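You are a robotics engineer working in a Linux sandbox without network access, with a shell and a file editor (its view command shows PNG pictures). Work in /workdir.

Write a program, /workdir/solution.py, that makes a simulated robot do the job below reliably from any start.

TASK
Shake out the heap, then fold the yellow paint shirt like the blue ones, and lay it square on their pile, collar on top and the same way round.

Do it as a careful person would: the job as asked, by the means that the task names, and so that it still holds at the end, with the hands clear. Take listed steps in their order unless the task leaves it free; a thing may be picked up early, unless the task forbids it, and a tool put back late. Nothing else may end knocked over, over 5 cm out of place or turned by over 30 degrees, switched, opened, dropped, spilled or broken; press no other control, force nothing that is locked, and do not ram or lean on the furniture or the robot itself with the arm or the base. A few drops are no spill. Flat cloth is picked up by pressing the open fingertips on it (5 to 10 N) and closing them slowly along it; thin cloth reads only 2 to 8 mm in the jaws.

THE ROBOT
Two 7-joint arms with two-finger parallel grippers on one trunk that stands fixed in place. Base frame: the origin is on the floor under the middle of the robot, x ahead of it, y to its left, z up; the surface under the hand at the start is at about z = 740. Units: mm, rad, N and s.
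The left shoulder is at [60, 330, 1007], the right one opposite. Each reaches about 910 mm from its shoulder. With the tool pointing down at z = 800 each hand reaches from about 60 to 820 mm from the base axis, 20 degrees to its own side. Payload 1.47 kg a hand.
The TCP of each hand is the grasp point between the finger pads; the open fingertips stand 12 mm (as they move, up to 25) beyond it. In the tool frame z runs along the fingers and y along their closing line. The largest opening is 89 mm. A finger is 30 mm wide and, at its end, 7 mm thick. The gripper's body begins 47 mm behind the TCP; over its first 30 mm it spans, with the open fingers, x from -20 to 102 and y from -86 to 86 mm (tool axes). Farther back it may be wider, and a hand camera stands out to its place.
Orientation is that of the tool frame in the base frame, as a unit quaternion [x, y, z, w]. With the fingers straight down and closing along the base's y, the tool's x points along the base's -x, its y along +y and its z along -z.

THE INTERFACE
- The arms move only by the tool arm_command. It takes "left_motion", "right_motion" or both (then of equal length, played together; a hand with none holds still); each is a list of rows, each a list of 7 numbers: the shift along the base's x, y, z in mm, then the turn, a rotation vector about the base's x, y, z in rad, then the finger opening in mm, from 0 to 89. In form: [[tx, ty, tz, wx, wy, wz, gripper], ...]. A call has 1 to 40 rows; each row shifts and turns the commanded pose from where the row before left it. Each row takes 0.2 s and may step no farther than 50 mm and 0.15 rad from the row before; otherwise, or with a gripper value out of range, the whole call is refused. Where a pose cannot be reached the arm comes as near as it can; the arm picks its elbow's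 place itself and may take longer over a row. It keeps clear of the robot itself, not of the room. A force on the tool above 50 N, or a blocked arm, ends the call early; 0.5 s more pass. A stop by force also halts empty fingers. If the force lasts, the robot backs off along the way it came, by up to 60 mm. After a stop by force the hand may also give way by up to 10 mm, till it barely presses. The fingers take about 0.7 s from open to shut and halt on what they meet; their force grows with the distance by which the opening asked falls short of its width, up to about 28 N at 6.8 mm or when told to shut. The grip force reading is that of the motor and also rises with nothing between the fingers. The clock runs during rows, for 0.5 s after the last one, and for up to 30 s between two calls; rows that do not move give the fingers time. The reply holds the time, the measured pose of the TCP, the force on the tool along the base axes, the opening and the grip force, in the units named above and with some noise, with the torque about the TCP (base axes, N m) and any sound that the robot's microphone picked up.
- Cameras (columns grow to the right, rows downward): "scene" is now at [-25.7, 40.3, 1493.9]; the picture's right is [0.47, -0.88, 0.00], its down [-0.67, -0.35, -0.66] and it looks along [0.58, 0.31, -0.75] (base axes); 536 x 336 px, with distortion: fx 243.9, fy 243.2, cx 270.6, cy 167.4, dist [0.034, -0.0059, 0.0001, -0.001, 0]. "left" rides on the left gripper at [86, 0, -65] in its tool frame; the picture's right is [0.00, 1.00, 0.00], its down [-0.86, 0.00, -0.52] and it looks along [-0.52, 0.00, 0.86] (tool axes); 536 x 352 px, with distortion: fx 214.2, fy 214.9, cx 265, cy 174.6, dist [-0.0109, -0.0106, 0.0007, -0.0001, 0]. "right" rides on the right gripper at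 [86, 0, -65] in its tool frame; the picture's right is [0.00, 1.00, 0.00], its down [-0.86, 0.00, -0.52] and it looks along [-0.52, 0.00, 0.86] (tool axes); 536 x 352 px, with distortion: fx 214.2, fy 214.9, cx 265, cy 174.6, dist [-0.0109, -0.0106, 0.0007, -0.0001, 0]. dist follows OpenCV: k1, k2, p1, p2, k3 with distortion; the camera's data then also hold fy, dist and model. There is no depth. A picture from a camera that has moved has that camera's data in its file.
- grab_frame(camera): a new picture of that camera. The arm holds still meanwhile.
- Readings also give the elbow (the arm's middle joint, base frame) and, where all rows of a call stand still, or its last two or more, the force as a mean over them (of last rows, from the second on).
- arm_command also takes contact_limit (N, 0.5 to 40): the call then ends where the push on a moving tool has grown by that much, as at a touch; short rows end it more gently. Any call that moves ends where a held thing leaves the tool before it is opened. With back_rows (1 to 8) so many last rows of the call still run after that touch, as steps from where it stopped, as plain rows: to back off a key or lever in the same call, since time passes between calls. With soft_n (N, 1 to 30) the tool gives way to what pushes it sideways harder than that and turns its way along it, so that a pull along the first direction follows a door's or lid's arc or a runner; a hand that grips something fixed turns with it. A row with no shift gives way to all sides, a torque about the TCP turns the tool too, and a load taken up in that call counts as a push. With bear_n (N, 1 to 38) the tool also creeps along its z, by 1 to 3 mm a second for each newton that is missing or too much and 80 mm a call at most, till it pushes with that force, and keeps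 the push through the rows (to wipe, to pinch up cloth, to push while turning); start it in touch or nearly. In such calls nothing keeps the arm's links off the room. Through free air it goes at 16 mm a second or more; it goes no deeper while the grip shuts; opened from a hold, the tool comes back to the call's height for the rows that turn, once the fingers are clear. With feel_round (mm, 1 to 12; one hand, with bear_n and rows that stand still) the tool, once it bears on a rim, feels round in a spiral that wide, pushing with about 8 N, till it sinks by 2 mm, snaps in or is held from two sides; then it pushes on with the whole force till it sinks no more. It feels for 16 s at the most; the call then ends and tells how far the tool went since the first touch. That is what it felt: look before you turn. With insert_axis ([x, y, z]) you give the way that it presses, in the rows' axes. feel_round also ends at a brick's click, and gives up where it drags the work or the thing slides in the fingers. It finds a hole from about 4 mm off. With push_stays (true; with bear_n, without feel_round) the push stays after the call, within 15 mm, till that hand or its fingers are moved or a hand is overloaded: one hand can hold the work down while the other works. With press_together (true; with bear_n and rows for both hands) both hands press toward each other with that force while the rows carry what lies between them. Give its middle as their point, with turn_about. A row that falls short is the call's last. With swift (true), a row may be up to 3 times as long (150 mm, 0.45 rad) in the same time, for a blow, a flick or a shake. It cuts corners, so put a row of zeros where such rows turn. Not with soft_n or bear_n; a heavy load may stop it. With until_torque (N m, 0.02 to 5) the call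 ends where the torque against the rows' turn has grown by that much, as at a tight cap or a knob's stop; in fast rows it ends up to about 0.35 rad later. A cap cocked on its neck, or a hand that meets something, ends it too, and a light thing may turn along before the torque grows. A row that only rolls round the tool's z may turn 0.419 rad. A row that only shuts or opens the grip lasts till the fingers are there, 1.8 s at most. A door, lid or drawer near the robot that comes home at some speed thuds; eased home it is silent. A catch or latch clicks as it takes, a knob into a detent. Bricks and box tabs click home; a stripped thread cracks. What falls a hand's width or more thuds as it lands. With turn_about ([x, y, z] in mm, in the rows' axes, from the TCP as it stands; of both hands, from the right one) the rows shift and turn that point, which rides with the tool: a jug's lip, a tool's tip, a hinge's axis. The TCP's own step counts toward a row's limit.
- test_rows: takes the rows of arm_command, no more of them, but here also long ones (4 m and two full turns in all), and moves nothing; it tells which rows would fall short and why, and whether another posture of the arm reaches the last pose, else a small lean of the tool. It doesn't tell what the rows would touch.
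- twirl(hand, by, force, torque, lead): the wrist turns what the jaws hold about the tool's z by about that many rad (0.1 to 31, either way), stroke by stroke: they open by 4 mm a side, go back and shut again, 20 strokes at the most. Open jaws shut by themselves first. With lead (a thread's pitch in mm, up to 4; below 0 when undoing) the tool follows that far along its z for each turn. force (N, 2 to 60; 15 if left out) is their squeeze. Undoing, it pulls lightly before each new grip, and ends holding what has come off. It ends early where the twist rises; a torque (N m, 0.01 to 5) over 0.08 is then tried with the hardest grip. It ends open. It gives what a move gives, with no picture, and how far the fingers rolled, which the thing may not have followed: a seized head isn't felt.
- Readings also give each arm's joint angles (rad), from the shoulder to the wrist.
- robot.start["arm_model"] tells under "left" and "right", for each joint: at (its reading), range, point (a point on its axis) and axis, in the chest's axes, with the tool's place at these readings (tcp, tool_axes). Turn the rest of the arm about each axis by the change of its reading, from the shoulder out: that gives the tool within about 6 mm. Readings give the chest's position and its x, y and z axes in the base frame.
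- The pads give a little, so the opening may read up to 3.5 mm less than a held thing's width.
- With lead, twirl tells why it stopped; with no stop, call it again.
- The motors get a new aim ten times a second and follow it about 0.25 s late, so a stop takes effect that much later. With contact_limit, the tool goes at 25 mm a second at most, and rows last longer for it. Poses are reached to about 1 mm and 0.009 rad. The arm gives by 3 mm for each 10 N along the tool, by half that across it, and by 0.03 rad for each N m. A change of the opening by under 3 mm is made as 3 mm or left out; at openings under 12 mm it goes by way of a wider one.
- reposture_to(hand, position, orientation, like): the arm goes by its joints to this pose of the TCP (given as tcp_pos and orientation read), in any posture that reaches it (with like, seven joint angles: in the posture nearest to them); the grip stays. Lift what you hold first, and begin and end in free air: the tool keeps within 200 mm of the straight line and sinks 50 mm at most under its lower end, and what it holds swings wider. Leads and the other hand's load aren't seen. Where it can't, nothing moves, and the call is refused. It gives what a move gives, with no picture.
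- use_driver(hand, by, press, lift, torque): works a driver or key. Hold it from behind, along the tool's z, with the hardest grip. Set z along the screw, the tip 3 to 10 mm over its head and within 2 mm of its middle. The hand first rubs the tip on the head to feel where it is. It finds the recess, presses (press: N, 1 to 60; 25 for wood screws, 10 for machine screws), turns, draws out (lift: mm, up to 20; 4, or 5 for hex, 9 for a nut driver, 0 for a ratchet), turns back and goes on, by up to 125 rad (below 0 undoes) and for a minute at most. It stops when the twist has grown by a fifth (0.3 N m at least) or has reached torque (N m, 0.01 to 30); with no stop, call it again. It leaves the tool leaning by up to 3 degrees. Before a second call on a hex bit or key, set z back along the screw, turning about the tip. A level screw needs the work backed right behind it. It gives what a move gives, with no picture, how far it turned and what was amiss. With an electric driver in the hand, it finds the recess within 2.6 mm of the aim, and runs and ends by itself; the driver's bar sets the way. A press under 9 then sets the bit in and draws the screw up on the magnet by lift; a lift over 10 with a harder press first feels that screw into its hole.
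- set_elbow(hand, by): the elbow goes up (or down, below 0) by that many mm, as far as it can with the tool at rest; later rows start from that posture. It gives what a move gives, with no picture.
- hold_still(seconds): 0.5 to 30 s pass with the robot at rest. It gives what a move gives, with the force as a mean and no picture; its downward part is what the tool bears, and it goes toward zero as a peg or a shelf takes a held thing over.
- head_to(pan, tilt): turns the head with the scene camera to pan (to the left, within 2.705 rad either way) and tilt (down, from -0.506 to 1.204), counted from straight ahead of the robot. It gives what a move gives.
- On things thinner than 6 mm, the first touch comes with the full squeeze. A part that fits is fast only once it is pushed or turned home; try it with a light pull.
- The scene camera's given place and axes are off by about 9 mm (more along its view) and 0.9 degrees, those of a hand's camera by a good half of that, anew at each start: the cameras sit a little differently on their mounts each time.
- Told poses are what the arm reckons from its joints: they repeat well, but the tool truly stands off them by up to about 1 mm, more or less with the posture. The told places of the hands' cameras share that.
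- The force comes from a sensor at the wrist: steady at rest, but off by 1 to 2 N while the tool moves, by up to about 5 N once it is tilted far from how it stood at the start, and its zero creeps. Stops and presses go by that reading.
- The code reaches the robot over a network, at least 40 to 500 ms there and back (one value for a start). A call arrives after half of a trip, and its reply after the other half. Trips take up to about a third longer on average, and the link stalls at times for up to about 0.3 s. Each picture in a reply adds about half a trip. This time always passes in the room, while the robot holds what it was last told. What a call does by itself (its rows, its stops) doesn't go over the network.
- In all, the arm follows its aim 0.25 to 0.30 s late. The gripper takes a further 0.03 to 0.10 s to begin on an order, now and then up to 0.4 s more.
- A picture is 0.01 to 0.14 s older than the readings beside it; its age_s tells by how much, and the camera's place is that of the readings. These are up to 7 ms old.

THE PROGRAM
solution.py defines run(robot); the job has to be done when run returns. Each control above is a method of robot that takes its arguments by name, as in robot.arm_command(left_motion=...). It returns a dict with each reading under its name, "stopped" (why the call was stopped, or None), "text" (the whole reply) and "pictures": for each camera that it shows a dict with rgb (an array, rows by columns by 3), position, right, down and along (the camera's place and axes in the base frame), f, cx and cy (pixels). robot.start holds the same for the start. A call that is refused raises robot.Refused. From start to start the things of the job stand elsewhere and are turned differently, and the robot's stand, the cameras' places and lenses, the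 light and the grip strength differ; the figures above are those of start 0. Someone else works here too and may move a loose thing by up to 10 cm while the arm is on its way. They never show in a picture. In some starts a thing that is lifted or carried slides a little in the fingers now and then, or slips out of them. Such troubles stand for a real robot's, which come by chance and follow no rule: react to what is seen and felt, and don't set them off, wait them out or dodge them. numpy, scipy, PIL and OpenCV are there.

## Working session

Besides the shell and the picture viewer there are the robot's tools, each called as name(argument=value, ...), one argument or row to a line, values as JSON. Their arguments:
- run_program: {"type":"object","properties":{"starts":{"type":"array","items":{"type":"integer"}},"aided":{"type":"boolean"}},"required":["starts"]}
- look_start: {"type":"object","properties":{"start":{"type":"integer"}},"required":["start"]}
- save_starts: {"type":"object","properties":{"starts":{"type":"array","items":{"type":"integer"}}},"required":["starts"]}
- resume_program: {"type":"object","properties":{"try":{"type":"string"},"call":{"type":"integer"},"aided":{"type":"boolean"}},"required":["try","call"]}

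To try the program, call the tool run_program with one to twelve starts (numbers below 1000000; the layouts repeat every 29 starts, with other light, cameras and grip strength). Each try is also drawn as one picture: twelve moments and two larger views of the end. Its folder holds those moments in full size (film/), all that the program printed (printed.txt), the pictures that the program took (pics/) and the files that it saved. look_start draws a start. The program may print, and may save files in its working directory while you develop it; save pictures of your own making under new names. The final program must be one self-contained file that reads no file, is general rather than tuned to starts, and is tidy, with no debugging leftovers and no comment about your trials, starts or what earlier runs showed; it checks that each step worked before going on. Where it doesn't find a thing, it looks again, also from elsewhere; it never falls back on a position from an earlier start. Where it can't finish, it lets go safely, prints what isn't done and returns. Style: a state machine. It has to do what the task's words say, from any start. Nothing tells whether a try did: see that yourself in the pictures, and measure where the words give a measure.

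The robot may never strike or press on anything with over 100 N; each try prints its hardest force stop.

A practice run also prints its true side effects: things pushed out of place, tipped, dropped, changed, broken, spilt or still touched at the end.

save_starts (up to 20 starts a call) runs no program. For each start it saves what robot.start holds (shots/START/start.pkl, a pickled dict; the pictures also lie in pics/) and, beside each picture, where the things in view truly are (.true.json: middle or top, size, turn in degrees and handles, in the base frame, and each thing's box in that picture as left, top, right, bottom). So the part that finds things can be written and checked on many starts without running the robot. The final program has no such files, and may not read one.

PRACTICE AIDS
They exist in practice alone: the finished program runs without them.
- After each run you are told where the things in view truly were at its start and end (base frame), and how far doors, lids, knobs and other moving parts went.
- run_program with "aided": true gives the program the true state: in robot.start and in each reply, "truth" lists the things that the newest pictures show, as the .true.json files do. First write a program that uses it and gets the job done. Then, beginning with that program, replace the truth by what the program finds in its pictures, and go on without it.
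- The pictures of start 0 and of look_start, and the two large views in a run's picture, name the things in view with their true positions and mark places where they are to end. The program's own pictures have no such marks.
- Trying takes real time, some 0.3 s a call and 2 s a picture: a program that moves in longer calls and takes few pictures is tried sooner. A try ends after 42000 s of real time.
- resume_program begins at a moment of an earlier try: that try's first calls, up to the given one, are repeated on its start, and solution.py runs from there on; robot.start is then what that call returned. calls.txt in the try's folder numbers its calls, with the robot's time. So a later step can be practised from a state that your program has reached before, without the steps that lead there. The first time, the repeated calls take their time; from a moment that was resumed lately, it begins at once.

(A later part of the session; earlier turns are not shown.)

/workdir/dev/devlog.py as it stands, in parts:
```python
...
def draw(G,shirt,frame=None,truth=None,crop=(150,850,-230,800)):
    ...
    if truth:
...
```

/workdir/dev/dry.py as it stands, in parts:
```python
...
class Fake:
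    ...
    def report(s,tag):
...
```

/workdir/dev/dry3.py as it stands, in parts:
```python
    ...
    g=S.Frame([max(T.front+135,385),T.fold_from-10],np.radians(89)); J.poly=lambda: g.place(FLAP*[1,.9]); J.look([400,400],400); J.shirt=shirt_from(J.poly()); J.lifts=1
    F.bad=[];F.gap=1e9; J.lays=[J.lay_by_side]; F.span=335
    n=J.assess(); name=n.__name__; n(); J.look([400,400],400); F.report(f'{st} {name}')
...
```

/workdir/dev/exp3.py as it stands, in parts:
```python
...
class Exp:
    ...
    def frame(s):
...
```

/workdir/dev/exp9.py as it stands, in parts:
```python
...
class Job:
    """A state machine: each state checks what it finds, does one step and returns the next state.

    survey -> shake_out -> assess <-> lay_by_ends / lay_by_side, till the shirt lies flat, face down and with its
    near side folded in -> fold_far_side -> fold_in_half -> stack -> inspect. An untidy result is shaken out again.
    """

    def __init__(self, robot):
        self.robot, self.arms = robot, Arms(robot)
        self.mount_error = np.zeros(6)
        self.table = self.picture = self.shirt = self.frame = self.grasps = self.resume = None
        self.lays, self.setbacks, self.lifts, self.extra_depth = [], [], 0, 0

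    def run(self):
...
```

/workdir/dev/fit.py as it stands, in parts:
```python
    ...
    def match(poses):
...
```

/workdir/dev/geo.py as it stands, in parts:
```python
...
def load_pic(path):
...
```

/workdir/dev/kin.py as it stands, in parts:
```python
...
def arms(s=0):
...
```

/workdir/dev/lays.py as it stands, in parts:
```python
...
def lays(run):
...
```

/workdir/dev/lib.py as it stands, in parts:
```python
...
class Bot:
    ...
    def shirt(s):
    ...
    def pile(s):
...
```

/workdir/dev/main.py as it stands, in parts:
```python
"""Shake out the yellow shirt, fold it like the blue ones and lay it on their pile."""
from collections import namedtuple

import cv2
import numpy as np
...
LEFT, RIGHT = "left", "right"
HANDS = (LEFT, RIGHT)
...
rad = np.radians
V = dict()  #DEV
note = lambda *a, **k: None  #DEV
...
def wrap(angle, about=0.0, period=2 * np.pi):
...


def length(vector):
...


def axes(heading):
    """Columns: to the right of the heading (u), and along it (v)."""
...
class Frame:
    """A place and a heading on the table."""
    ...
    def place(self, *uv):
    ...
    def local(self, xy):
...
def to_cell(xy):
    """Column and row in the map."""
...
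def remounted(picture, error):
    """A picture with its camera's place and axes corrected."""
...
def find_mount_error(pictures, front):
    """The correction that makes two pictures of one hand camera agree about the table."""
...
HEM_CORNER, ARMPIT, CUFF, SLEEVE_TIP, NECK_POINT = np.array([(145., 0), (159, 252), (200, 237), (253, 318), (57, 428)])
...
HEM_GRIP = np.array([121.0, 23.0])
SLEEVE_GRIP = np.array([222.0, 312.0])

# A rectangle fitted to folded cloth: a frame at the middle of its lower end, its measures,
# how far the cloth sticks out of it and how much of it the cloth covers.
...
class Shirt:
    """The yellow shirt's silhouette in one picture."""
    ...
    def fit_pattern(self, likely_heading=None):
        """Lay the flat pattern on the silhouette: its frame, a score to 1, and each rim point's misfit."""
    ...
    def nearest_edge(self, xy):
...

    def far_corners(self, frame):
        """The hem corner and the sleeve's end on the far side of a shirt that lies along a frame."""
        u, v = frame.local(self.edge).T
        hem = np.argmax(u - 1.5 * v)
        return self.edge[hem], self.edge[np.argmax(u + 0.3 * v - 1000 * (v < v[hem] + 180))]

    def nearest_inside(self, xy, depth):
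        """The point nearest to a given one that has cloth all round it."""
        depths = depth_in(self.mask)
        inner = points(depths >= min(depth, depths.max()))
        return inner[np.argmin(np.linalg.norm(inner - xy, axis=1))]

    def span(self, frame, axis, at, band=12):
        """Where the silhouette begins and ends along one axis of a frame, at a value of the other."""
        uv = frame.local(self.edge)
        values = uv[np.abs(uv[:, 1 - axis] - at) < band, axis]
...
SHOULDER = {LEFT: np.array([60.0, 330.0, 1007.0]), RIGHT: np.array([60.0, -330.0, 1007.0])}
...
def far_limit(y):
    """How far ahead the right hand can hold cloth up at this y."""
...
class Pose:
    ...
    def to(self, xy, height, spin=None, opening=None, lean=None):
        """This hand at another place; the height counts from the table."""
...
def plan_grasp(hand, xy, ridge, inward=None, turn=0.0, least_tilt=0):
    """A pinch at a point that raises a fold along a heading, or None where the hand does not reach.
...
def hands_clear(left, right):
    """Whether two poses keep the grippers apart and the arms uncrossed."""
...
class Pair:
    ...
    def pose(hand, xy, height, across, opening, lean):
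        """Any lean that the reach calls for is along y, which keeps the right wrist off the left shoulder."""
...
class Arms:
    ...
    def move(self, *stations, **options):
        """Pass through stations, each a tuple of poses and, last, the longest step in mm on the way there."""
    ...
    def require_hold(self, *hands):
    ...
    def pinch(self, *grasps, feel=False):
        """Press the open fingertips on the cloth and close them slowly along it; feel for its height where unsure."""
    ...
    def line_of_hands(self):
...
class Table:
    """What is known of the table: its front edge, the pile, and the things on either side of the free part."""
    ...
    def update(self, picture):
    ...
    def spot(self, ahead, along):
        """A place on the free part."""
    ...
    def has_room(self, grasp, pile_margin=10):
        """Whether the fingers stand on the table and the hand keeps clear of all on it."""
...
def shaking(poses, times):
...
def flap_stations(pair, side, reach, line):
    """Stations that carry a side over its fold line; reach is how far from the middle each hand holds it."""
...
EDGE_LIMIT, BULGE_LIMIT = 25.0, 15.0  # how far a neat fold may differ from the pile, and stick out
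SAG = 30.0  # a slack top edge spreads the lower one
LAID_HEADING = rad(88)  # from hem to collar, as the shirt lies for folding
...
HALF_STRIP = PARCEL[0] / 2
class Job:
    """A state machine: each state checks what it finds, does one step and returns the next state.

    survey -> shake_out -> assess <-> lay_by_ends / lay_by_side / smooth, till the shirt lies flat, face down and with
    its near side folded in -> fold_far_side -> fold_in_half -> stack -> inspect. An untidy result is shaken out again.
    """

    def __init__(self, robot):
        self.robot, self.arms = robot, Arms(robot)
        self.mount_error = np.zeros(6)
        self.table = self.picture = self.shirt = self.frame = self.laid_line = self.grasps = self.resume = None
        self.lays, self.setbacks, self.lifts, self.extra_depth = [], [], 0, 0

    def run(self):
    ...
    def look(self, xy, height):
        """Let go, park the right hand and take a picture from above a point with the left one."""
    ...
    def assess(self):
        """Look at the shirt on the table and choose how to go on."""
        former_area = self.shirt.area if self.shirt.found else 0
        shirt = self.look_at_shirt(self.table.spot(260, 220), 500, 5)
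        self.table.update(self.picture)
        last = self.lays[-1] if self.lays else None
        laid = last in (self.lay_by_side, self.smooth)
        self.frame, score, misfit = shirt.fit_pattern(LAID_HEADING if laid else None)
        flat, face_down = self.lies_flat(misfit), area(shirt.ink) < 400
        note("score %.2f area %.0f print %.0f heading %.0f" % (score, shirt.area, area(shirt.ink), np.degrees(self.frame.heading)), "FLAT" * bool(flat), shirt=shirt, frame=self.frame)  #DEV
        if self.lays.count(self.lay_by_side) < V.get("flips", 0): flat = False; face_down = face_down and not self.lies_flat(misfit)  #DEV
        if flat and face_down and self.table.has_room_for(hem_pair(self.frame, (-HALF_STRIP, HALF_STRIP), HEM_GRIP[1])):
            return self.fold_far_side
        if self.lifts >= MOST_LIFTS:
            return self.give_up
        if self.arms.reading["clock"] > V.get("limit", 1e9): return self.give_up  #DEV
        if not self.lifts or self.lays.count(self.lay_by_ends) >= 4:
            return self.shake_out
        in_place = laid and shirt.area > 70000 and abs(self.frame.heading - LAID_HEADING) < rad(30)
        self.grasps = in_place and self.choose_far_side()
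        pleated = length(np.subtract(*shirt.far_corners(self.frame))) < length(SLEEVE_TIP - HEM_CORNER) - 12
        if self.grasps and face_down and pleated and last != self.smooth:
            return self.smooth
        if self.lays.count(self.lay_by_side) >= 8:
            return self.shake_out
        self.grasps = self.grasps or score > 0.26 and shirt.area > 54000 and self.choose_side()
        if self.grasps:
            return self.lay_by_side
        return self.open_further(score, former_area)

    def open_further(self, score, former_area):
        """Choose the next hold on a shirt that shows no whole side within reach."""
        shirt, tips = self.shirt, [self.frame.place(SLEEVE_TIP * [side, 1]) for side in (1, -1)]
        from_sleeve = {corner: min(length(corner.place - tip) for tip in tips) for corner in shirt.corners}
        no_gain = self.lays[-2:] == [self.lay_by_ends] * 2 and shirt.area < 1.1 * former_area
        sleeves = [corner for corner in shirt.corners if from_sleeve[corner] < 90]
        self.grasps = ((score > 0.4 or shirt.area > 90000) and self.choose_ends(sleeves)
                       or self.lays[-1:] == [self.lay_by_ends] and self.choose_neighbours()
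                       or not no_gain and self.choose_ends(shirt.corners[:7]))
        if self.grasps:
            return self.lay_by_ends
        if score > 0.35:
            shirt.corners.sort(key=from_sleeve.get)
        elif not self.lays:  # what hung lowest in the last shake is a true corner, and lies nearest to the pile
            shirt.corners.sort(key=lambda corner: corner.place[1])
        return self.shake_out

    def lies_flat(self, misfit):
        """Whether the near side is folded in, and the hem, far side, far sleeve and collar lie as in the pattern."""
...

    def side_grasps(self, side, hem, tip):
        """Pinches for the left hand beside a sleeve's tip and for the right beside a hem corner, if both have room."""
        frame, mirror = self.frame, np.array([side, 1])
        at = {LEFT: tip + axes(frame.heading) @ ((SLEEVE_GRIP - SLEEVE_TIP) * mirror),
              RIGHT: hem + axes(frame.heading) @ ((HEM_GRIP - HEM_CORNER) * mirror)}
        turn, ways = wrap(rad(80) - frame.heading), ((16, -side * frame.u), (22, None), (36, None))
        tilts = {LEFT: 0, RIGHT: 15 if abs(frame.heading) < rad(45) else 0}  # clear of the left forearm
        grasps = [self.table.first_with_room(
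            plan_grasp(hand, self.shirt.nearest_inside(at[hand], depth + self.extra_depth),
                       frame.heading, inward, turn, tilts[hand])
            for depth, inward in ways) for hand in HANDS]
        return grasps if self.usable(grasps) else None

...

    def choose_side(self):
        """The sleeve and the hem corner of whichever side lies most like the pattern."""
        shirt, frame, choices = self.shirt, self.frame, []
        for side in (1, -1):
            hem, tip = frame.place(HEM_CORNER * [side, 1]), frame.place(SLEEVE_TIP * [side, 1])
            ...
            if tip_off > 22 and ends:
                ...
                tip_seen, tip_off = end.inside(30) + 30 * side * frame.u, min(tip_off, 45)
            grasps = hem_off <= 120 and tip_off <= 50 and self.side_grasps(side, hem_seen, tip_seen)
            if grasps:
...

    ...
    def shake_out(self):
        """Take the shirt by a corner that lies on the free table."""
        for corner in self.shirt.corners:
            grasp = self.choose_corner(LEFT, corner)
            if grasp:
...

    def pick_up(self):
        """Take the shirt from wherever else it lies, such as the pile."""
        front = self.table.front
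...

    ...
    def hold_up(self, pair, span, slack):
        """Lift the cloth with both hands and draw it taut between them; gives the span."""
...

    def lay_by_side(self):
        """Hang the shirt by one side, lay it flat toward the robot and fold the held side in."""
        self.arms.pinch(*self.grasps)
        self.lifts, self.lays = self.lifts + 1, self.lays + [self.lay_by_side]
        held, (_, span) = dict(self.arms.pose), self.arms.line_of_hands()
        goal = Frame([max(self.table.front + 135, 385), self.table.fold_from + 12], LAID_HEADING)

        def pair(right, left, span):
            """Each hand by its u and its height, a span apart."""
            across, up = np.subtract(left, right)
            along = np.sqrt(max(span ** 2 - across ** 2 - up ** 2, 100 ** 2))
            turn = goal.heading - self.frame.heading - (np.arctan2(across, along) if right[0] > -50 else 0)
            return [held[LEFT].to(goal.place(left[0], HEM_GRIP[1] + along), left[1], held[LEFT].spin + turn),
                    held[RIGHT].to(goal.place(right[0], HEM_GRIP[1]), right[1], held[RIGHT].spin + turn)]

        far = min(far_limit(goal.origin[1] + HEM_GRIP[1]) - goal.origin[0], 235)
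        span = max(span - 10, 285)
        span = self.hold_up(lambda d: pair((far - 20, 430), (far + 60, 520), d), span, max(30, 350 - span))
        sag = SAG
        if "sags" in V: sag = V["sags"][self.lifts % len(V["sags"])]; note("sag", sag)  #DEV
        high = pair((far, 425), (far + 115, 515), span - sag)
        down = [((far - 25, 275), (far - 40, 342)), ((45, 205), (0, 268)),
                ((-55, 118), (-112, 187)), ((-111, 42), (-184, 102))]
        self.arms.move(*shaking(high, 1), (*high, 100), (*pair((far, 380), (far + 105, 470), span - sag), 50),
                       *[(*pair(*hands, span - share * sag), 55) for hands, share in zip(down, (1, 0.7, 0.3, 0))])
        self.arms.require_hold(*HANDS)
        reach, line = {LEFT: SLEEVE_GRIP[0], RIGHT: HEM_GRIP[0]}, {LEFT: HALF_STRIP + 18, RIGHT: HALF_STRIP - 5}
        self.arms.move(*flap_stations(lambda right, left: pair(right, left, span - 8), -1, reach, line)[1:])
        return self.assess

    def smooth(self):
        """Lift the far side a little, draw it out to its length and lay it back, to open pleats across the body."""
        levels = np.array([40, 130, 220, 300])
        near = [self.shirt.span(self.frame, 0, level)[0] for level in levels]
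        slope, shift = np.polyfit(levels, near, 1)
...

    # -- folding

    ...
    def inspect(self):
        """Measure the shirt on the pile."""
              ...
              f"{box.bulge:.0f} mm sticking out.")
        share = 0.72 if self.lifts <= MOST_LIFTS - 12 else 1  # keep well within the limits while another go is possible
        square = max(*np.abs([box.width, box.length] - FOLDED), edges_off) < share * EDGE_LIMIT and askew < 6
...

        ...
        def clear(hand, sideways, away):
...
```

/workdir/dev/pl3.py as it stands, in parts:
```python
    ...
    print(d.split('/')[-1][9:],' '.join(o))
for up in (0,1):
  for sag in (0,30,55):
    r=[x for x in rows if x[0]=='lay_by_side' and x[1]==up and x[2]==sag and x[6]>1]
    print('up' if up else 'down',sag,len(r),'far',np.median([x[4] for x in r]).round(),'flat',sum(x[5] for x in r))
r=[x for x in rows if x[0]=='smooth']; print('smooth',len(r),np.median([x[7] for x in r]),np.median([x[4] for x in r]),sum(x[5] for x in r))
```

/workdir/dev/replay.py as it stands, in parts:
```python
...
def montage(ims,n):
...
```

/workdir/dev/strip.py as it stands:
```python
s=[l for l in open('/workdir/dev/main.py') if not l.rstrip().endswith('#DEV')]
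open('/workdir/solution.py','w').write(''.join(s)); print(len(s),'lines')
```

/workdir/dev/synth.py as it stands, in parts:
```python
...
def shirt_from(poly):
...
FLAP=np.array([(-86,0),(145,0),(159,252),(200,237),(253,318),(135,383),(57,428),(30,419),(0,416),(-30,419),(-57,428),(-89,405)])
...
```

View /workdir/dev/v.png

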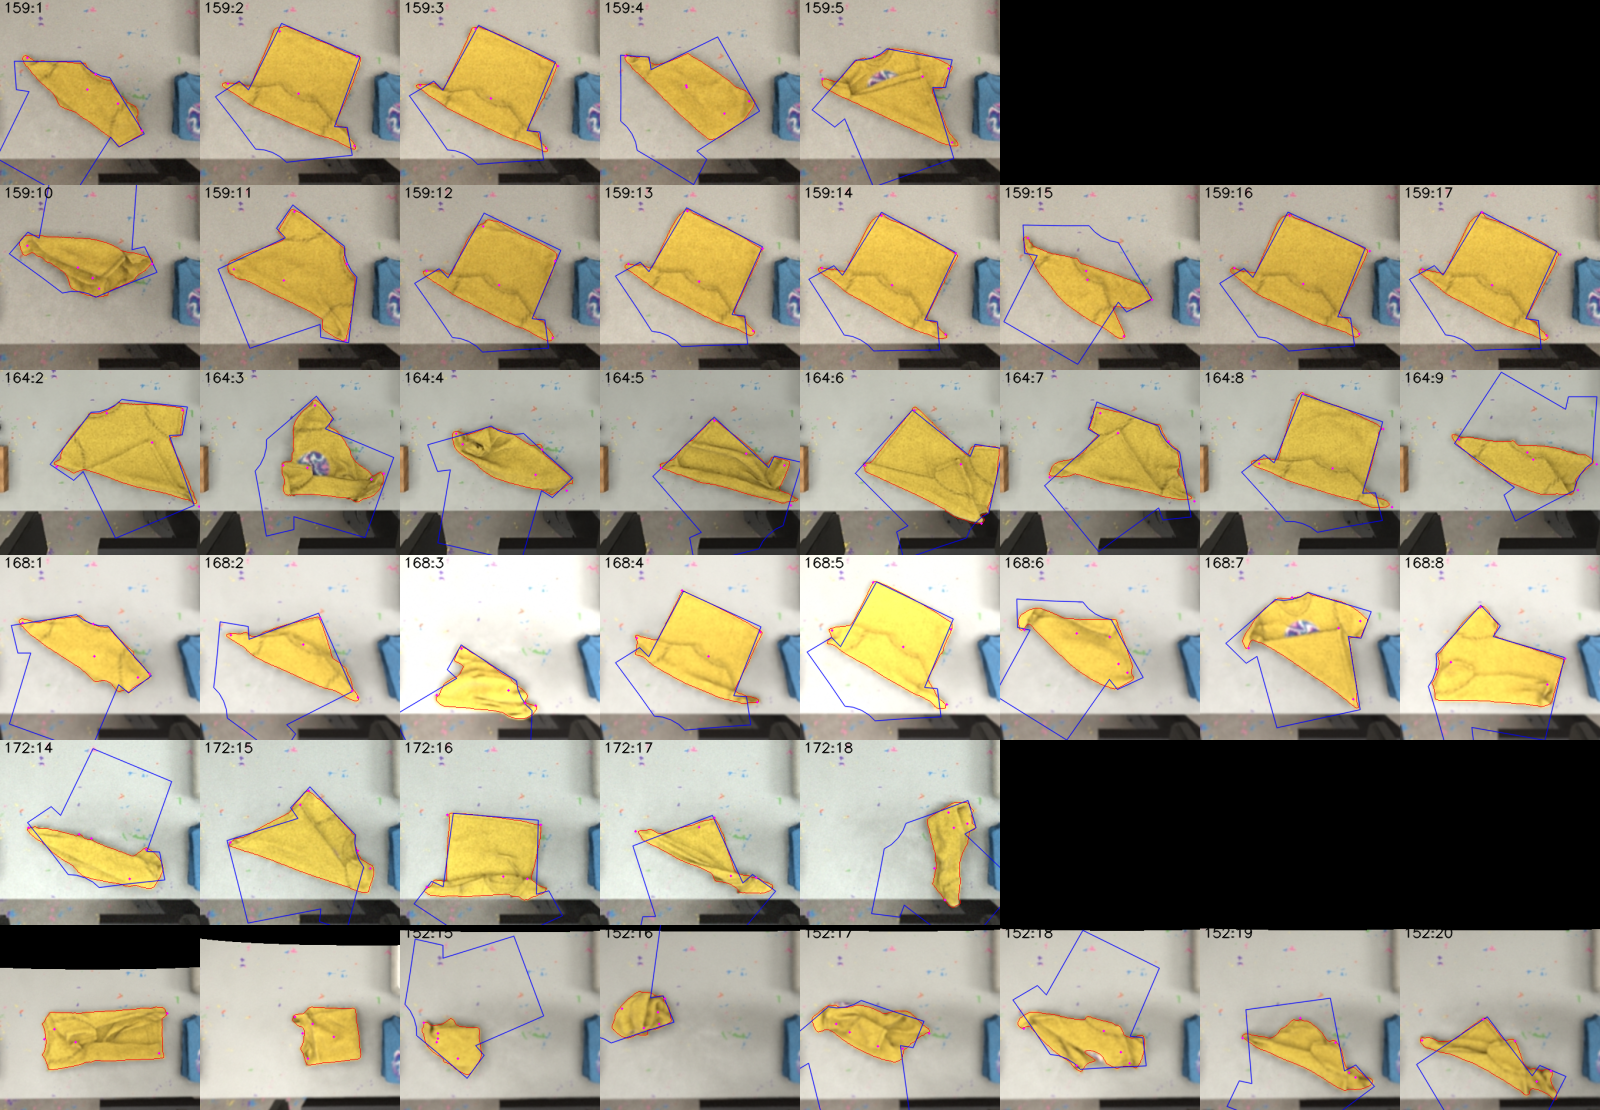

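```bash
cd /workdir/dev; cat > ctx.py <<'E'
"""A Job standing at top picture n of an aided run, with the present code."""
import sys,glob,re,ast,pickle; sys.path[:0]=['/workdir/dev']
import numpy as np,cv2
from geo import load_pic
import main as N, devlog
_c={}
def job(run,st,n):
    d=f'/workdir/runs/{run}_start{st}'
    if d not in _c:
        pics=sorted(glob.glob(d+'/pics/*left.png')); L=open(d+'/detail.txt').read().split('\n')
        T=ast.literal_eval([l for l in L if l.startswith('##  table')][0][10:]); err=N.find_mount_error([load_pic(pics[0]),load_pic(pics[1])],T['front'])
        t=N.Table(T['front']); t.update(N.remounted(load_pic(pics[1]),err)); at={}; call=0; lays=[]
        for l in L:
            m=re.match(r'\[(\d+)\]',l)
            if m: call=int(m.group(1))
            m=re.match(r'##  (lay_by_side|smooth|lay_by_ends|shake)$',l)
            if m: lays=[] if m.group(1)=='shake' else lays+[m.group(1)]
            m=re.match(r'## <(\d+)>',l)
            if m: at[int(m.group(1))]=(call,lays)
        _c[d]=pics,err,t,at
    pics,err,t,at=_c[d]; call,lays=at[n]
    f=[p for p in pics if call<int(p.split('/')[-1][:3])<=call+3] 
    K=N.Job.__new__(N.Job); K.table=t; K.extra_depth=0; K.lifts=3; K.picture=N.remounted(load_pic(f[0]),err); K.shirt=N.Shirt(K.picture)
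    K.lays=[getattr(K,l) for l in lays if hasattr(K,l)]; K.look_at_shirt=lambda *a:K.shirt; K.grasps=None
    class A: reading={'clock':0}
    K.arms=A; end=t.spot(np.clip(350-t.front,40,60),0); K.laid_line=N.Frame(end,N.rad(70)); K.truth=pickle.load(open(d+f'/truth_{n:02d}.pkl','rb'))
    return K
if __name__=='__main__':
  for st,n in ((159,2),(159,12),(159,13),(159,16),(164,8),(168,4),(168,5),(172,16)):
    K=job('017',st,n); K.frame,score,_=K.shirt.fit_pattern(); f=K.frame; T=K.table
    for side in (1,-1):
        hem=f.place(N.HEM_GRIP*[side,1]); tip=f.place(N.SLEEVE_GRIP*[side,1])
        if hem[1]>f.origin[1]: continue
        g=N.plan_grasp('right',hem,f.heading,None,N.wrap(N.rad(80)-f.heading)); l=N.plan_grasp('left',tip,f.heading,None,N.wrap(N.rad(80)-f.heading))
        print(st,n,'score %.2f head %.0f'%(score,np.degrees(f.heading)),'hem',hem.round(),'r %.0f'%N.length(hem-N.SHOULDER['right'][:2]),bool(g),T.has_room(g),'tip',tip.round(),bool(l),T.has_room(l),'off %.0f'%N.length(K.shirt.nearest_edge(f.place(N.SLEEVE_TIP*[side,1]))-f.place(N.SLEEVE_TIP*[side,1])),'spread',round(T.spread_from),round(T.basket_side),T.front)
E
ls ../runs/017_start159/pics | head -8; python ctx.py; python - <<'E'
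import cv2,numpy as np
ims=[]
for st,n,c in ((146,10,(365,68)),(156,21,(449,4)),(145,10,(395,33)),(156,9,(449,4)),(152,13,(418,480)),(152,14,(418,370))):
    im=cv2.imread(f'/workdir/runs/017_start{st}/top_{n:02d}.png'); r=int((850-c[0])/2); k=int((800-c[1])/2); h=125 if n==13 else 85
    t=cv2.resize(im[r-h:r+h,k-h:k+h],(400,400),interpolation=cv2.INTER_CUBIC); cv2.putText(t,f'{st}:{n}',(3,16),0,.6,(0,0,0),1); ims.append(t)
cv2.imwrite('v.png',np.vstack([np.hstack(ims[:3]),np.hstack(ims[3:])]))
E
```

```text
000_left.json
000_left.png
000_right.json
000_right.png
000_scene.json
000_scene.png
002_left.json
002_left.pngTraceback (most recent call last):
  File "/workdir/dev/ctx.py", line 30, in <module>
    K=job('017',st,n); K.frame,score,_=K.shirt.fit_pattern(); f=K.frame; T=K.table
  File "/workdir/dev/ctx.py", line 23, in job
    K=N.Job.__new__(N.Job); K.table=t; K.extra_depth=0; K.lifts=3; K.picture=N.remounted(load_pic(f[0]),err); K.shirt=N.Shirt(K.picture)
                                                                                                  ~^^^
IndexError: list index out of range
```

View /workdir/dev/v.png

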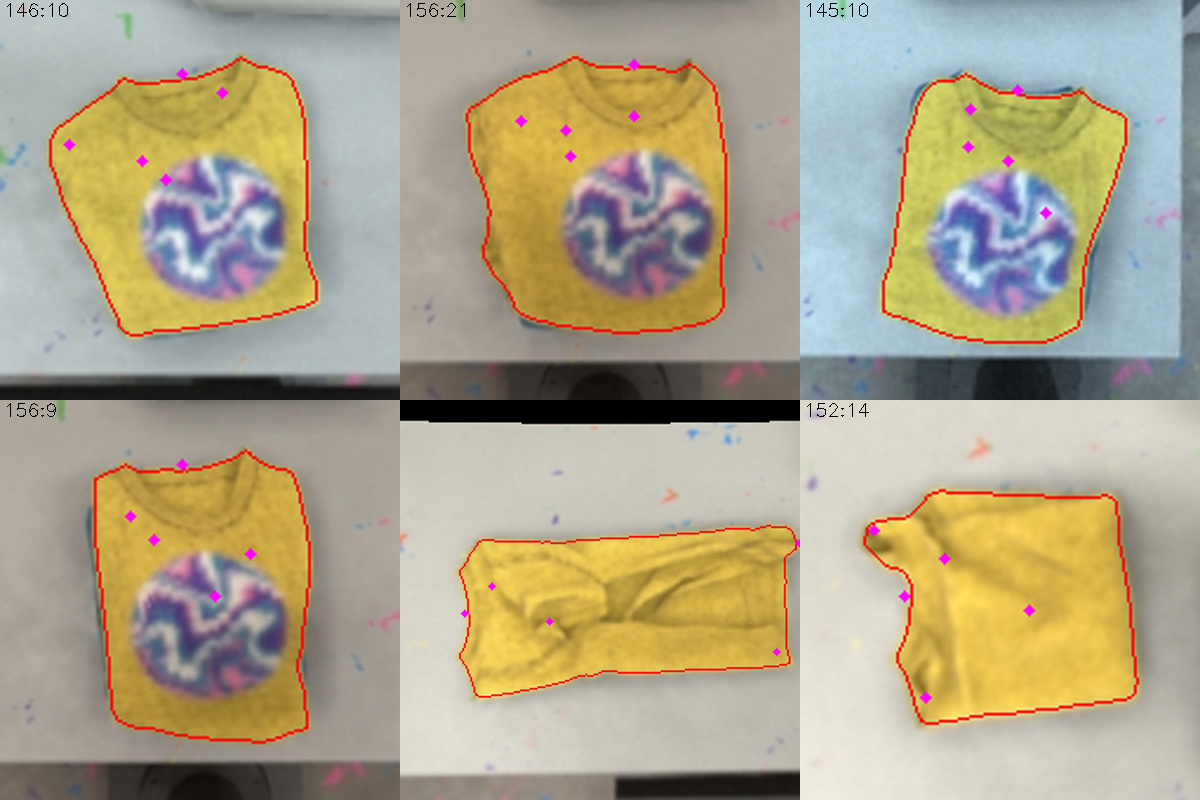

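```bash
cd /workdir/dev; ls ../runs/017_start159/pics/*left.png | wc -l; grep -c '^## <' ../runs/017_start159/detail.txt; python - <<'E'
s=open('ctx.py').read()
s=s.replace("""f=[p for p in pics if call<int(p.split('/')[-1][:3])<=call+3] ""","f=[pics[n+1]]")
open('ctx.py','w').write(s)
E
python ctx.py
```

```text
21
19
159 2 score 0.58 head 157 hem [583. 286.] r 808 True True tip [278. 307.] True True off 21 spread 292 128 242.0
159 12 score 0.52 head 154 hem [556. 284.] r 789 True True tip [252. 319.] True True off 25 spread 292 128 242.0
159 13 score 0.56 head 153 hem [569. 279.] r 793 True False tip [266. 322.] True True off 31 spread 292 128 242.0
159 16 score 0.49 head 155 hem [564. 268.] r 782 True False tip [259. 299.] True True off 30 spread 292 128 242.0
164 8 score 0.50 head 161 hem [598. 208.] r 761 True True tip [292. 206.] True False off 43 spread 152 84 310.0
168 4 score 0.38 head 155 hem [534. 283.] r 775 True True tip [229. 312.] False False off 75 spread 283 112 248.0
168 5 score 0.38 head 154 hem [561. 309.] r 812 True True tip [257. 345.] True True off 28 spread 283 112 248.0
172 16 score 0.41 head 175 hem [495. 355.] r 811 True True tip [199. 277.] False False off 100 spread 239 148 238.0
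```

```bash
cd /workdir/dev; cat > dbg.py <<'E'
from ctx import *
for st,n in ((159,2),(159,12),(159,13),(159,16),(164,8),(168,4),(168,5),(172,16)):
    K=job('017',st,n); K.frame,score,_=K.shirt.fit_pattern()
    def usable(g):
        print(st,n,[x and x.pose.tip[:2].round().tolist() for x in g],all(g) and N.hands_clear(*[x.pose for x in g])); return False
    K.usable=usable; K.choose_side(); print('    own',np.array(K.truth['own_corners'])[:,:2].astype(int).tolist(),'pile',K.table.pile.origin.round())
E
python dbg.py
```

```text
159 2 [[497.0, 703.0], None] False
159 2 [[299.0, 281.0], None] False
    own [[597, 265], [682, 528], [504, 704], [293, 275]] pile [429. 122.]
159 12 [[490.0, 707.0], None] False
159 12 [[276.0, 283.0], [554.0, 301.0]] False
    own [[530, 272], [648, 516], [496, 708], [269, 280]] pile [429. 122.]
159 13 [[511.0, 696.0], None] False
159 13 [[291.0, 288.0], [572.0, 282.0]] True
    own [[572, 247], [700, 503], [521, 702], [291, 277]] pile [429. 122.]
159 16 [[490.0, 677.0], None] False
159 16 [[288.0, 271.0], None] False
    own [[564, 223], [683, 493], [506, 682], [282, 259]] pile [429. 122.]
164 8 [[475.0, 612.0], None] False
164 8 [[329.0, 164.0], [587.0, 189.0]] True
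    own [[587, 176], [707, 448], [470, 599], [322, 146]] pile [476. -29.]
168 4 [[480.0, 669.0], None] False
168 4 [[290.0, 297.0], [526.0, 283.0]] False
    own [[526, 253], [669, 520], [506, 673], [287, 264]] pile [422.  91.]
168 5 [[516.0, 695.0], None] False
168 5 [[294.0, 327.0], [560.0, 311.0]] True
    own [[537, 286], [696, 551], [532, 691], [280, 300]] pile [422.  91.]
172 16 [[284.0, 705.0], None] False
    own [[534, 638], [501, 320], [315, 367], [289, 708]] pile [396.  72.]
```

```bash
cd /workdir/dev; python - <<'E'
s=open('main.py').read()
def rep(a,b):
    global s
    assert s.count(a)==1,(s.count(a),a); s=s.replace(a,b)
def cut(a,b,new=''):
    global s
    i=s.index(a); j=s.index(b,i); s=s[:i]+new+s[j:]
rep("from collections import namedtuple\n","from collections import namedtuple\nfrom itertools import product\n")
rep("""SLEEVE_GRIP = np.array([222.0, 312.0])
""","""SLEEVE_GRIP = np.array([222.0, 312.0])
SHOULDER_GRIP = np.array([178.0, 342.0])
""")
cut("    def far_corners(self, frame):","    def nearest_inside(",'''    def far_corners(self, frame):
        """The hem corner and the sleeve's end on the far side of a shirt that lies along a frame."""
        u, v = frame.local(self.edge).T
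        hem = np.argmax(u - 1.5 * v)
        return self.edge[hem], self.edge[np.argmax(u + 0.3 * v - 1000 * (v < v[hem] + 180))]

    def far_shoulder(self, frame, hem):
        """The point on the far sleeve's upper edge just outside the side seam, or None where that edge is turned over."""
        u, v = frame.local(self.edge).T
        level = frame.local(hem)[1] + 140
        out = self.span(frame, 0, level)[1] + 25
        root = v[(np.abs(u - out) < 4) & (v > level)]
        return frame.place(out, root.max()) if len(root) and np.ptp(root) > 92 else None

''')
rep("""    survey -> shake_out -> assess <-> lay_by_ends / lay_by_side / smooth, till the shirt lies flat, face down and with
    its near side folded in -> fold_far_side -> fold_in_half -> stack -> inspect. An untidy result is shaken out again.
""","""    survey -> shake_out -> assess <-> lay_by_ends / lay_by_side, till the shirt lies flat, face down and with its
    near side folded in -> fold_far_side -> fold_in_half -> stack -> inspect. An untidy result is shaken out again.
""")
rep("self.laid_line = self.grasps = self.resume = None","self.laid_line = self.grasps = self.grip = self.resume = None")
rep("""        last = self.lays[-1] if self.lays else None
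        laid = last in (self.lay_by_side, self.smooth)
""","""        laid = self.lays[-1:] == [self.lay_by_side]
""")
cut("        if not self.lifts or self.lays.count(self.lay_by_ends) >= 4:","    def open_further(",'''        if not self.lifts or self.lays.count(self.lay_by_side) >= 8:
            return self.shake_out
        in_place = laid and shirt.area > 70000 and abs(self.frame.heading - LAID_HEADING) < rad(30)
        self.grasps = (in_place and self.choose_far_side(face_down)
                       or score > 0.26 and shirt.area > 54000 and self.choose_side())
        return self.lay_by_side if self.grasps else self.open_further(score, former_area)

''')
rep("""        if self.grasps:
            return self.lay_by_ends
""","""        if self.grasps and self.lays.count(self.lay_by_ends) < 5:
            return self.lay_by_ends
""")
cut("    def side_grasps(","    def choose_side(",'''    def side_grasps(self, side, hem, sleeve, grip):
        """Pinches for the right hand beside a hem corner and for the left at a point on the sleeve, if both have room.

        Grip tells where that point lies in the pattern.
        """
        frame, self.grip = self.frame, grip
        at = {LEFT: sleeve, RIGHT: hem + axes(frame.heading) @ ((HEM_GRIP - HEM_CORNER) * [side, 1])}
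        turn, ways = wrap(rad(80) - frame.heading), ((16, -side * frame.u), (22, None), (36, None))
        tilts = {LEFT: 0, RIGHT: 15 if abs(frame.heading) < rad(45) else 0}  # clear of the left forearm
        choices = [[plan_grasp(hand, self.shirt.nearest_inside(at[hand], depth + self.extra_depth),
                               frame.heading, inward, turn, tilts[hand]) for depth, inward in ways] for hand in HANDS]
        return next(filter(self.usable, product(*choices)), None)

    def grasps_by_tip(self, side, hem, tip):
        sleeve = tip + axes(self.frame.heading) @ ((SLEEVE_GRIP - SLEEVE_TIP) * [side, 1])
        return self.side_grasps(side, hem, sleeve, SLEEVE_GRIP)

    def choose_far_side(self, face_down):
        """Held by its tip, a sleeve is drawn straight; held at the shoulder, the body hangs without pleats."""
        hem, tip = self.shirt.far_corners(self.frame)
        shoulder = None if face_down else self.shirt.far_shoulder(self.frame, hem)
        return (shoulder is not None and self.side_grasps(1, hem, shoulder - 18 * self.frame.v, SHOULDER_GRIP)
                or self.grasps_by_tip(1, hem, tip))

''')
rep("self.side_grasps(side, hem_seen, tip_seen)","self.grasps_by_tip(side, hem_seen, tip_seen)")
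rep('''        """Take the shirt by a corner that lies on the free table."""
        for corner in self.shirt.corners:
''','''        """Take the shirt by a corner that lies on the free table, unless it is folded: that corner has all layers."""
        folded = self.lifts and cdist(self.shirt.edge, self.shirt.edge).max() < 330
        for corner in [] if folded else self.shirt.corners:
''')
rep('''        """Take the shirt from wherever else it lies, such as the pile."""''','''        """Take the shirt by its top layer wherever it lies, such as on the pile."""''')
cut("    def lay_by_side(self):","    # -- folding",'''    def lay_by_side(self):
        """Hang the shirt by one side, lay it flat toward the robot and fold the held side in."""
        self.arms.pinch(*self.grasps)
        self.lifts, self.lays = self.lifts + 1, self.lays + [self.lay_by_side]
        held, (_, span) = dict(self.arms.pose), self.arms.line_of_hands()
        goal = Frame([max(self.table.front + 135, 385), self.table.fold_from + 12], LAID_HEADING)

        def pair(right, left, span):
            """Each hand by its u and its height, a span apart."""
            across, up = np.subtract(left, right)
            along = np.sqrt(max(span ** 2 - across ** 2 - up ** 2, 100 ** 2))
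            turn = goal.heading - self.frame.heading - (np.arctan2(across, along) if right[0] > -50 else 0)
            return [held[LEFT].to(goal.place(left[0], HEM_GRIP[1] + along), left[1], held[LEFT].spin + turn),
                    held[RIGHT].to(goal.place(right[0], HEM_GRIP[1]), right[1], held[RIGHT].spin + turn)]

        lead = self.grip[0] - HEM_GRIP[0]  # so much more cloth hangs from the left hand
        flat_span, far = length(self.grip - HEM_GRIP), min(far_limit(goal.origin[1] + HEM_GRIP[1]) - goal.origin[0], 235)
        span, rise, sag = max(span - 10, flat_span - 25), 0.9 * lead, SAG
        if "ways" in V and self.grip is SHOULDER_GRIP: V["n"] = V.get("n", -1) + 1; drop, sag = V["ways"][V["n"] % len(V["ways"])]; rise -= drop; note("drop", drop)  #DEV
        note("sag", int(sag)); note("grip", int(self.grip[0]))  #DEV
        span = self.hold_up(lambda d: pair((far - 20, 430), (far + 60, 430 + rise), d), span, max(30, flat_span + 45 - span))
        high = pair((far, 425), (far + 115, 425 + rise), span - sag)
        down = np.array([(far - 25, 275), (45, 205), (-55, 118), (-111, 42)])
        leads = lead * np.array([(-0.15, 0.66), (-0.45, 0.62), (-0.56, 0.68), (-0.72, 0.59)])
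        self.arms.move(*shaking(high, 1), (*high, 100), (*pair((far, 380), (far + 105, 380 + rise), span - sag), 50),
                       *[(*pair(right, left, span - share * sag), 55)
                         for right, left, share in zip(down, down + leads, (1, 0.7, 0.3, 0))])
        self.arms.require_hold(*HANDS)
        reach, line = {LEFT: self.grip[0], RIGHT: HEM_GRIP[0]}, {LEFT: HALF_STRIP - 5 + 0.23 * lead, RIGHT: HALF_STRIP - 5}
        self.arms.move(*flap_stations(lambda right, left: pair(right, left, span - 8), -1, reach, line)[1:])
        self.extra_depth = 0
        return self.assess

''')
rep("share = 0.72 if","share = 0.82 if")
rep("  # a slack top edge spreads the lower one","  # a slack top edge spreads the lower one")
open('main.py','w').write(s)
E
cat > shv.py <<'E'
from ctx import *
from replay import montage
import lays
ims=[]
for c in lays.lays('017'):
    if not c['up'] or c['area']<70000: continue
    K=job('017',c['st'],c['k']); K.lays=[K.lay_by_side]; N.V.clear(); nxt=K.assess()
    sh=K.shirt
    for g in K.grasps or []: cv2.circle(sh.view.rgb,tuple(np.round(N.to_cell(g.pose.tip[:2]+g.sweep*23)).astype(int).tolist()),5,(255,0,0) if g.pose.hand=='left' else (0,160,0),-1)
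    im=cv2.resize(devlog.draw(vars(N),sh,None,K.truth,crop=(230,730,170,770)),(200,167),interpolation=cv2.INTER_AREA)
    cv2.putText(im,f"{c['st']}:{c['k']} {nxt.__name__[-4:]} {K.grip[0] if K.grasps else 0:.0f}",(3,12),0,.45,(0,0,0),1,cv2.LINE_AA); ims.append(im)
montage(ims,8)
E
python shv.py; cat > dbg.py <<'E'
from ctx import *
for st,n in ((159,2),(159,12),(159,13),(159,14),(159,16),(164,8),(168,4),(168,5),(172,16)):
    K=job('017',st,n); K.frame,score,_=K.shirt.fit_pattern(); g=K.choose_side(); print(st,n,g and [x.pose.tip[:2].round().tolist() for x in g])
E
python dbg.py
```

```text
159 2 None
159 12 None
159 13 [[291.0, 288.0], [572.0, 282.0]]
159 14 [[273.0, 312.0], [552.0, 298.0]]
159 16 None
164 8 [[329.0, 164.0], [587.0, 189.0]]
168 4 [[316.0, 356.0], [526.0, 283.0]]
168 5 [[294.0, 327.0], [560.0, 311.0]]
172 16 None
```

View /workdir/dev/v.png

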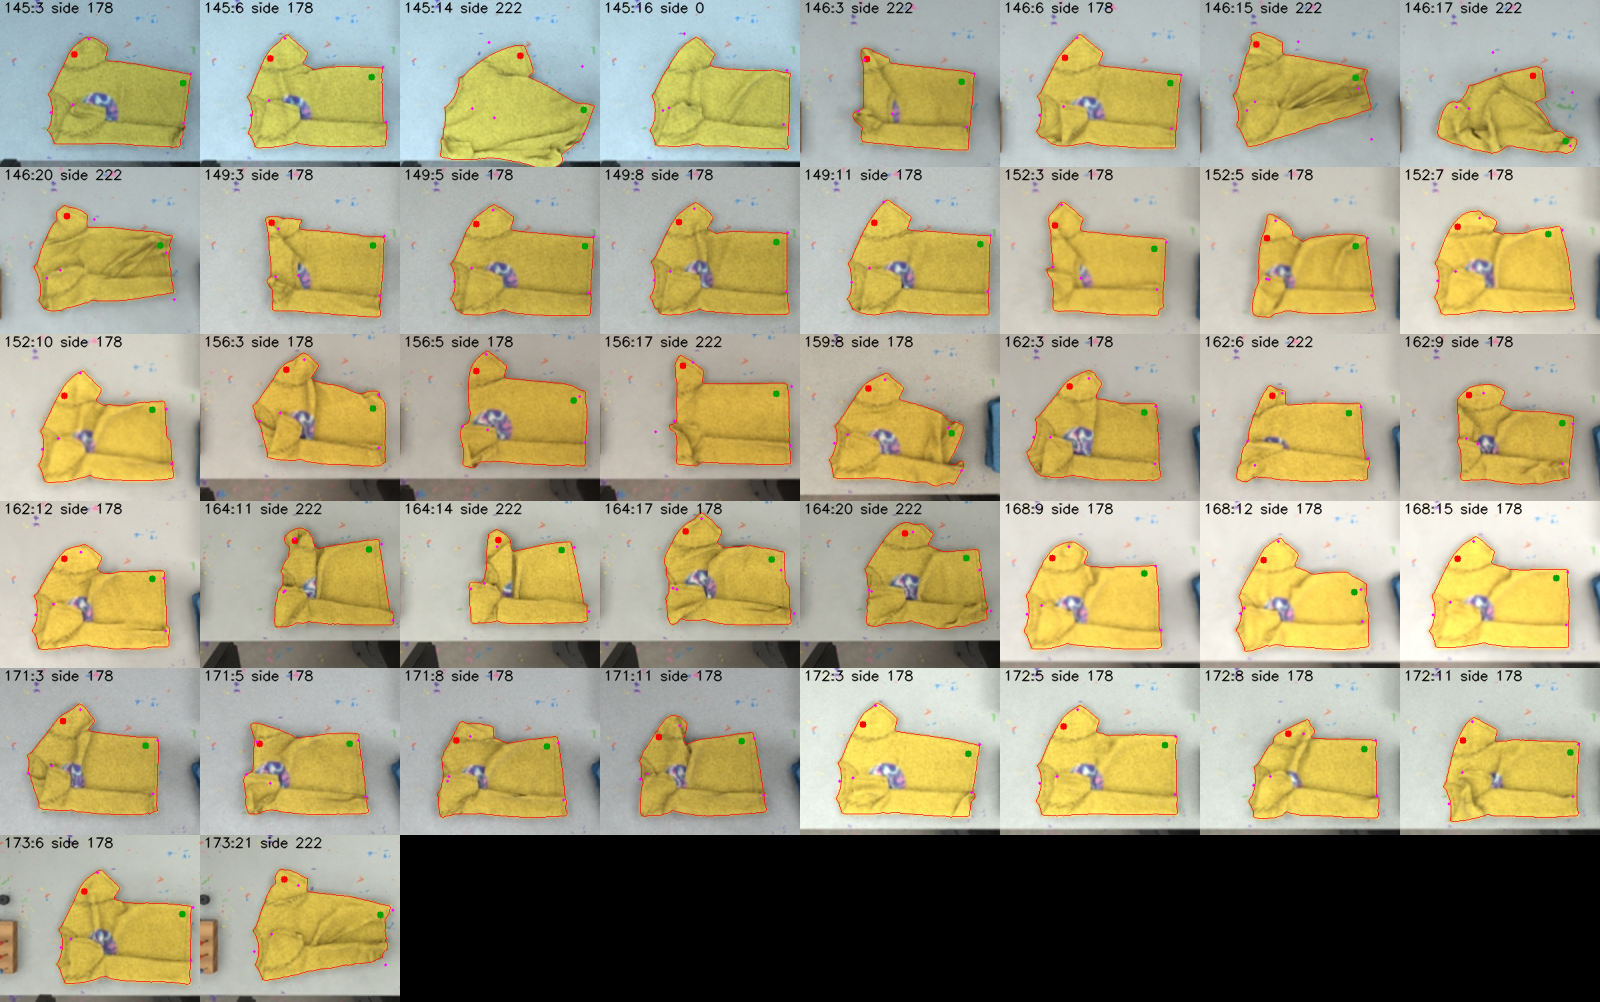

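```bash
cd /workdir/dev; python - <<'E'
s=open('main.py').read()
def rep(a,b):
    global s
    assert s.count(a)==1,(s.count(a),a); s=s.replace(a,b)
rep('''        root = v[(np.abs(u - out) < 4) & (v > level)]
        return frame.place(out, root.max()) if len(root) and np.ptp(root) > 92 else None
''','''        outer, inner = (v[np.abs(u - at) < 4].max(initial=level) for at in (out, out - 90))
        return frame.place(out, outer) if 28 < inner - outer < 105 else None
''')
rep("""        if not self.lifts or self.lays.count(self.lay_by_side) >= 8:
""","""        if V.get("flips") and self.lays.count(self.lay_by_side) >= 8: self.lays = [self.lay_by_side] * 7  #DEV
        if not self.lifts or self.lays.count(self.lay_by_side) >= 8:
""")
rep("flat = False; face_down = face_down and not self.lies_flat(misfit)  #DEV","flat = False  #DEV")
open('main.py','w').write(s)
s=open('ctx.py').read()
s=s.replace("            m=re.match(r'## <(\\d+)>',l)\n            if m: at[int(m.group(1))]=(call,lays)","            if l=='##  pick_up': extra+=1\n            m=re.match(r'## <(\\d+)>',l)\n            if m: at[int(m.group(1))]=(extra,lays)").replace("call=0; lays=[]","call=0; lays=[]; extra=0").replace("pics[n+1]","pics[n+1+call]")
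open('ctx.py','w').write(s)
s=open('dry3.py').read()
i=s.index("    F.bad=[];F.gap=1e9; J.lays")
s=s[:i]+'''    for up in (0,1):
        J.poly=lambda: g.place(FLAP*[1,.85 if not up else 1]); J.shirt=shirt_from(J.poly()); J.frame=g; F.bad=[];F.gap=1e9; F.span=335
        J.grasps=J.choose_far_side(not up); J.lay_by_side(); J.look([400,400],400); F.report(f'{st} {J.grip}')
'''
open('dry3.py','w').write(s)
E
python shv.py & (python strip.py; python dry3.py 0 4 9 14 24 26 17 | cut -c1-170); wait
```

```text
1200 lines
0 [222. 312.] clock 23 gap 108(move:4/9:L24R22) {'left': [-0.3, 2.2], 'right': [-2.1, -0.2]}  bad 0
0 [178. 342.] clock 19 gap 132(move:14/20:L24R22) {'left': [-0.3, 1.2], 'right': [-0.7, -0.2]}  bad 0
4 [222. 312.] clock 23 gap 108(move:4/9:L24R22) {'left': [-0.3, 2.2], 'right': [-2.2, -0.2]}  bad 0
4 [178. 342.] clock 19 gap 130(move:14/20:L24R22) {'left': [-0.3, 1.2], 'right': [-0.7, -0.2]}  bad 0
9 [222. 312.] clock 23 gap 124(move:7/9:L25R22) {'left': [-0.3, 2.2], 'right': [-2.0, -0.0]}  bad 0
9 [178. 342.] clock 19 gap 137(move:5/6:L24R22) {'left': [-0.3, 1.3], 'right': [-0.7, -0.1]}  bad 0
14 [222. 312.] clock 23 gap 129(move:4/6:L25R22) {'left': [-0.3, 2.2], 'right': [-2.1, -0.1]}  bad 0
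14 [178. 342.] clock 19 gap 134(move:1/6:L24R22) {'left': [-0.3, 1.1], 'right': [-0.8, -0.1]}  bad 0
24 [222. 312.] clock 23 gap 106(move:4/9:L24R22) {'left': [-0.2, 2.3], 'right': [-2.2, -0.2]}  bad 0
24 [178. 342.] clock 19 gap 131(move:14/20:L24R22) {'left': [-0.3, 1.2], 'right': [-0.7, -0.2]}  bad 0
26 [222. 312.] clock 23 gap 129(move:2/11:L31R28) {'left': [-0.3, 2.3], 'right': [-2.1, -0.1]}  bad 0
26 [178. 342.] clock 19 gap 134(move:2/11:L32R28) {'left': [-0.3, 1.1], 'right': [-0.8, -0.1]}  bad 0
17 [222. 312.] clock 23 gap 126(move:4/9:L25R22) {'left': [-0.3, 2.2], 'right': [-2.0, -0.1]}  bad 0
17 [178. 342.] clock 19 gap 136(move:2/11:L32R28) {'left': [-0.3, 1.1], 'right': [-0.8, -0.1]}  bad 0
```

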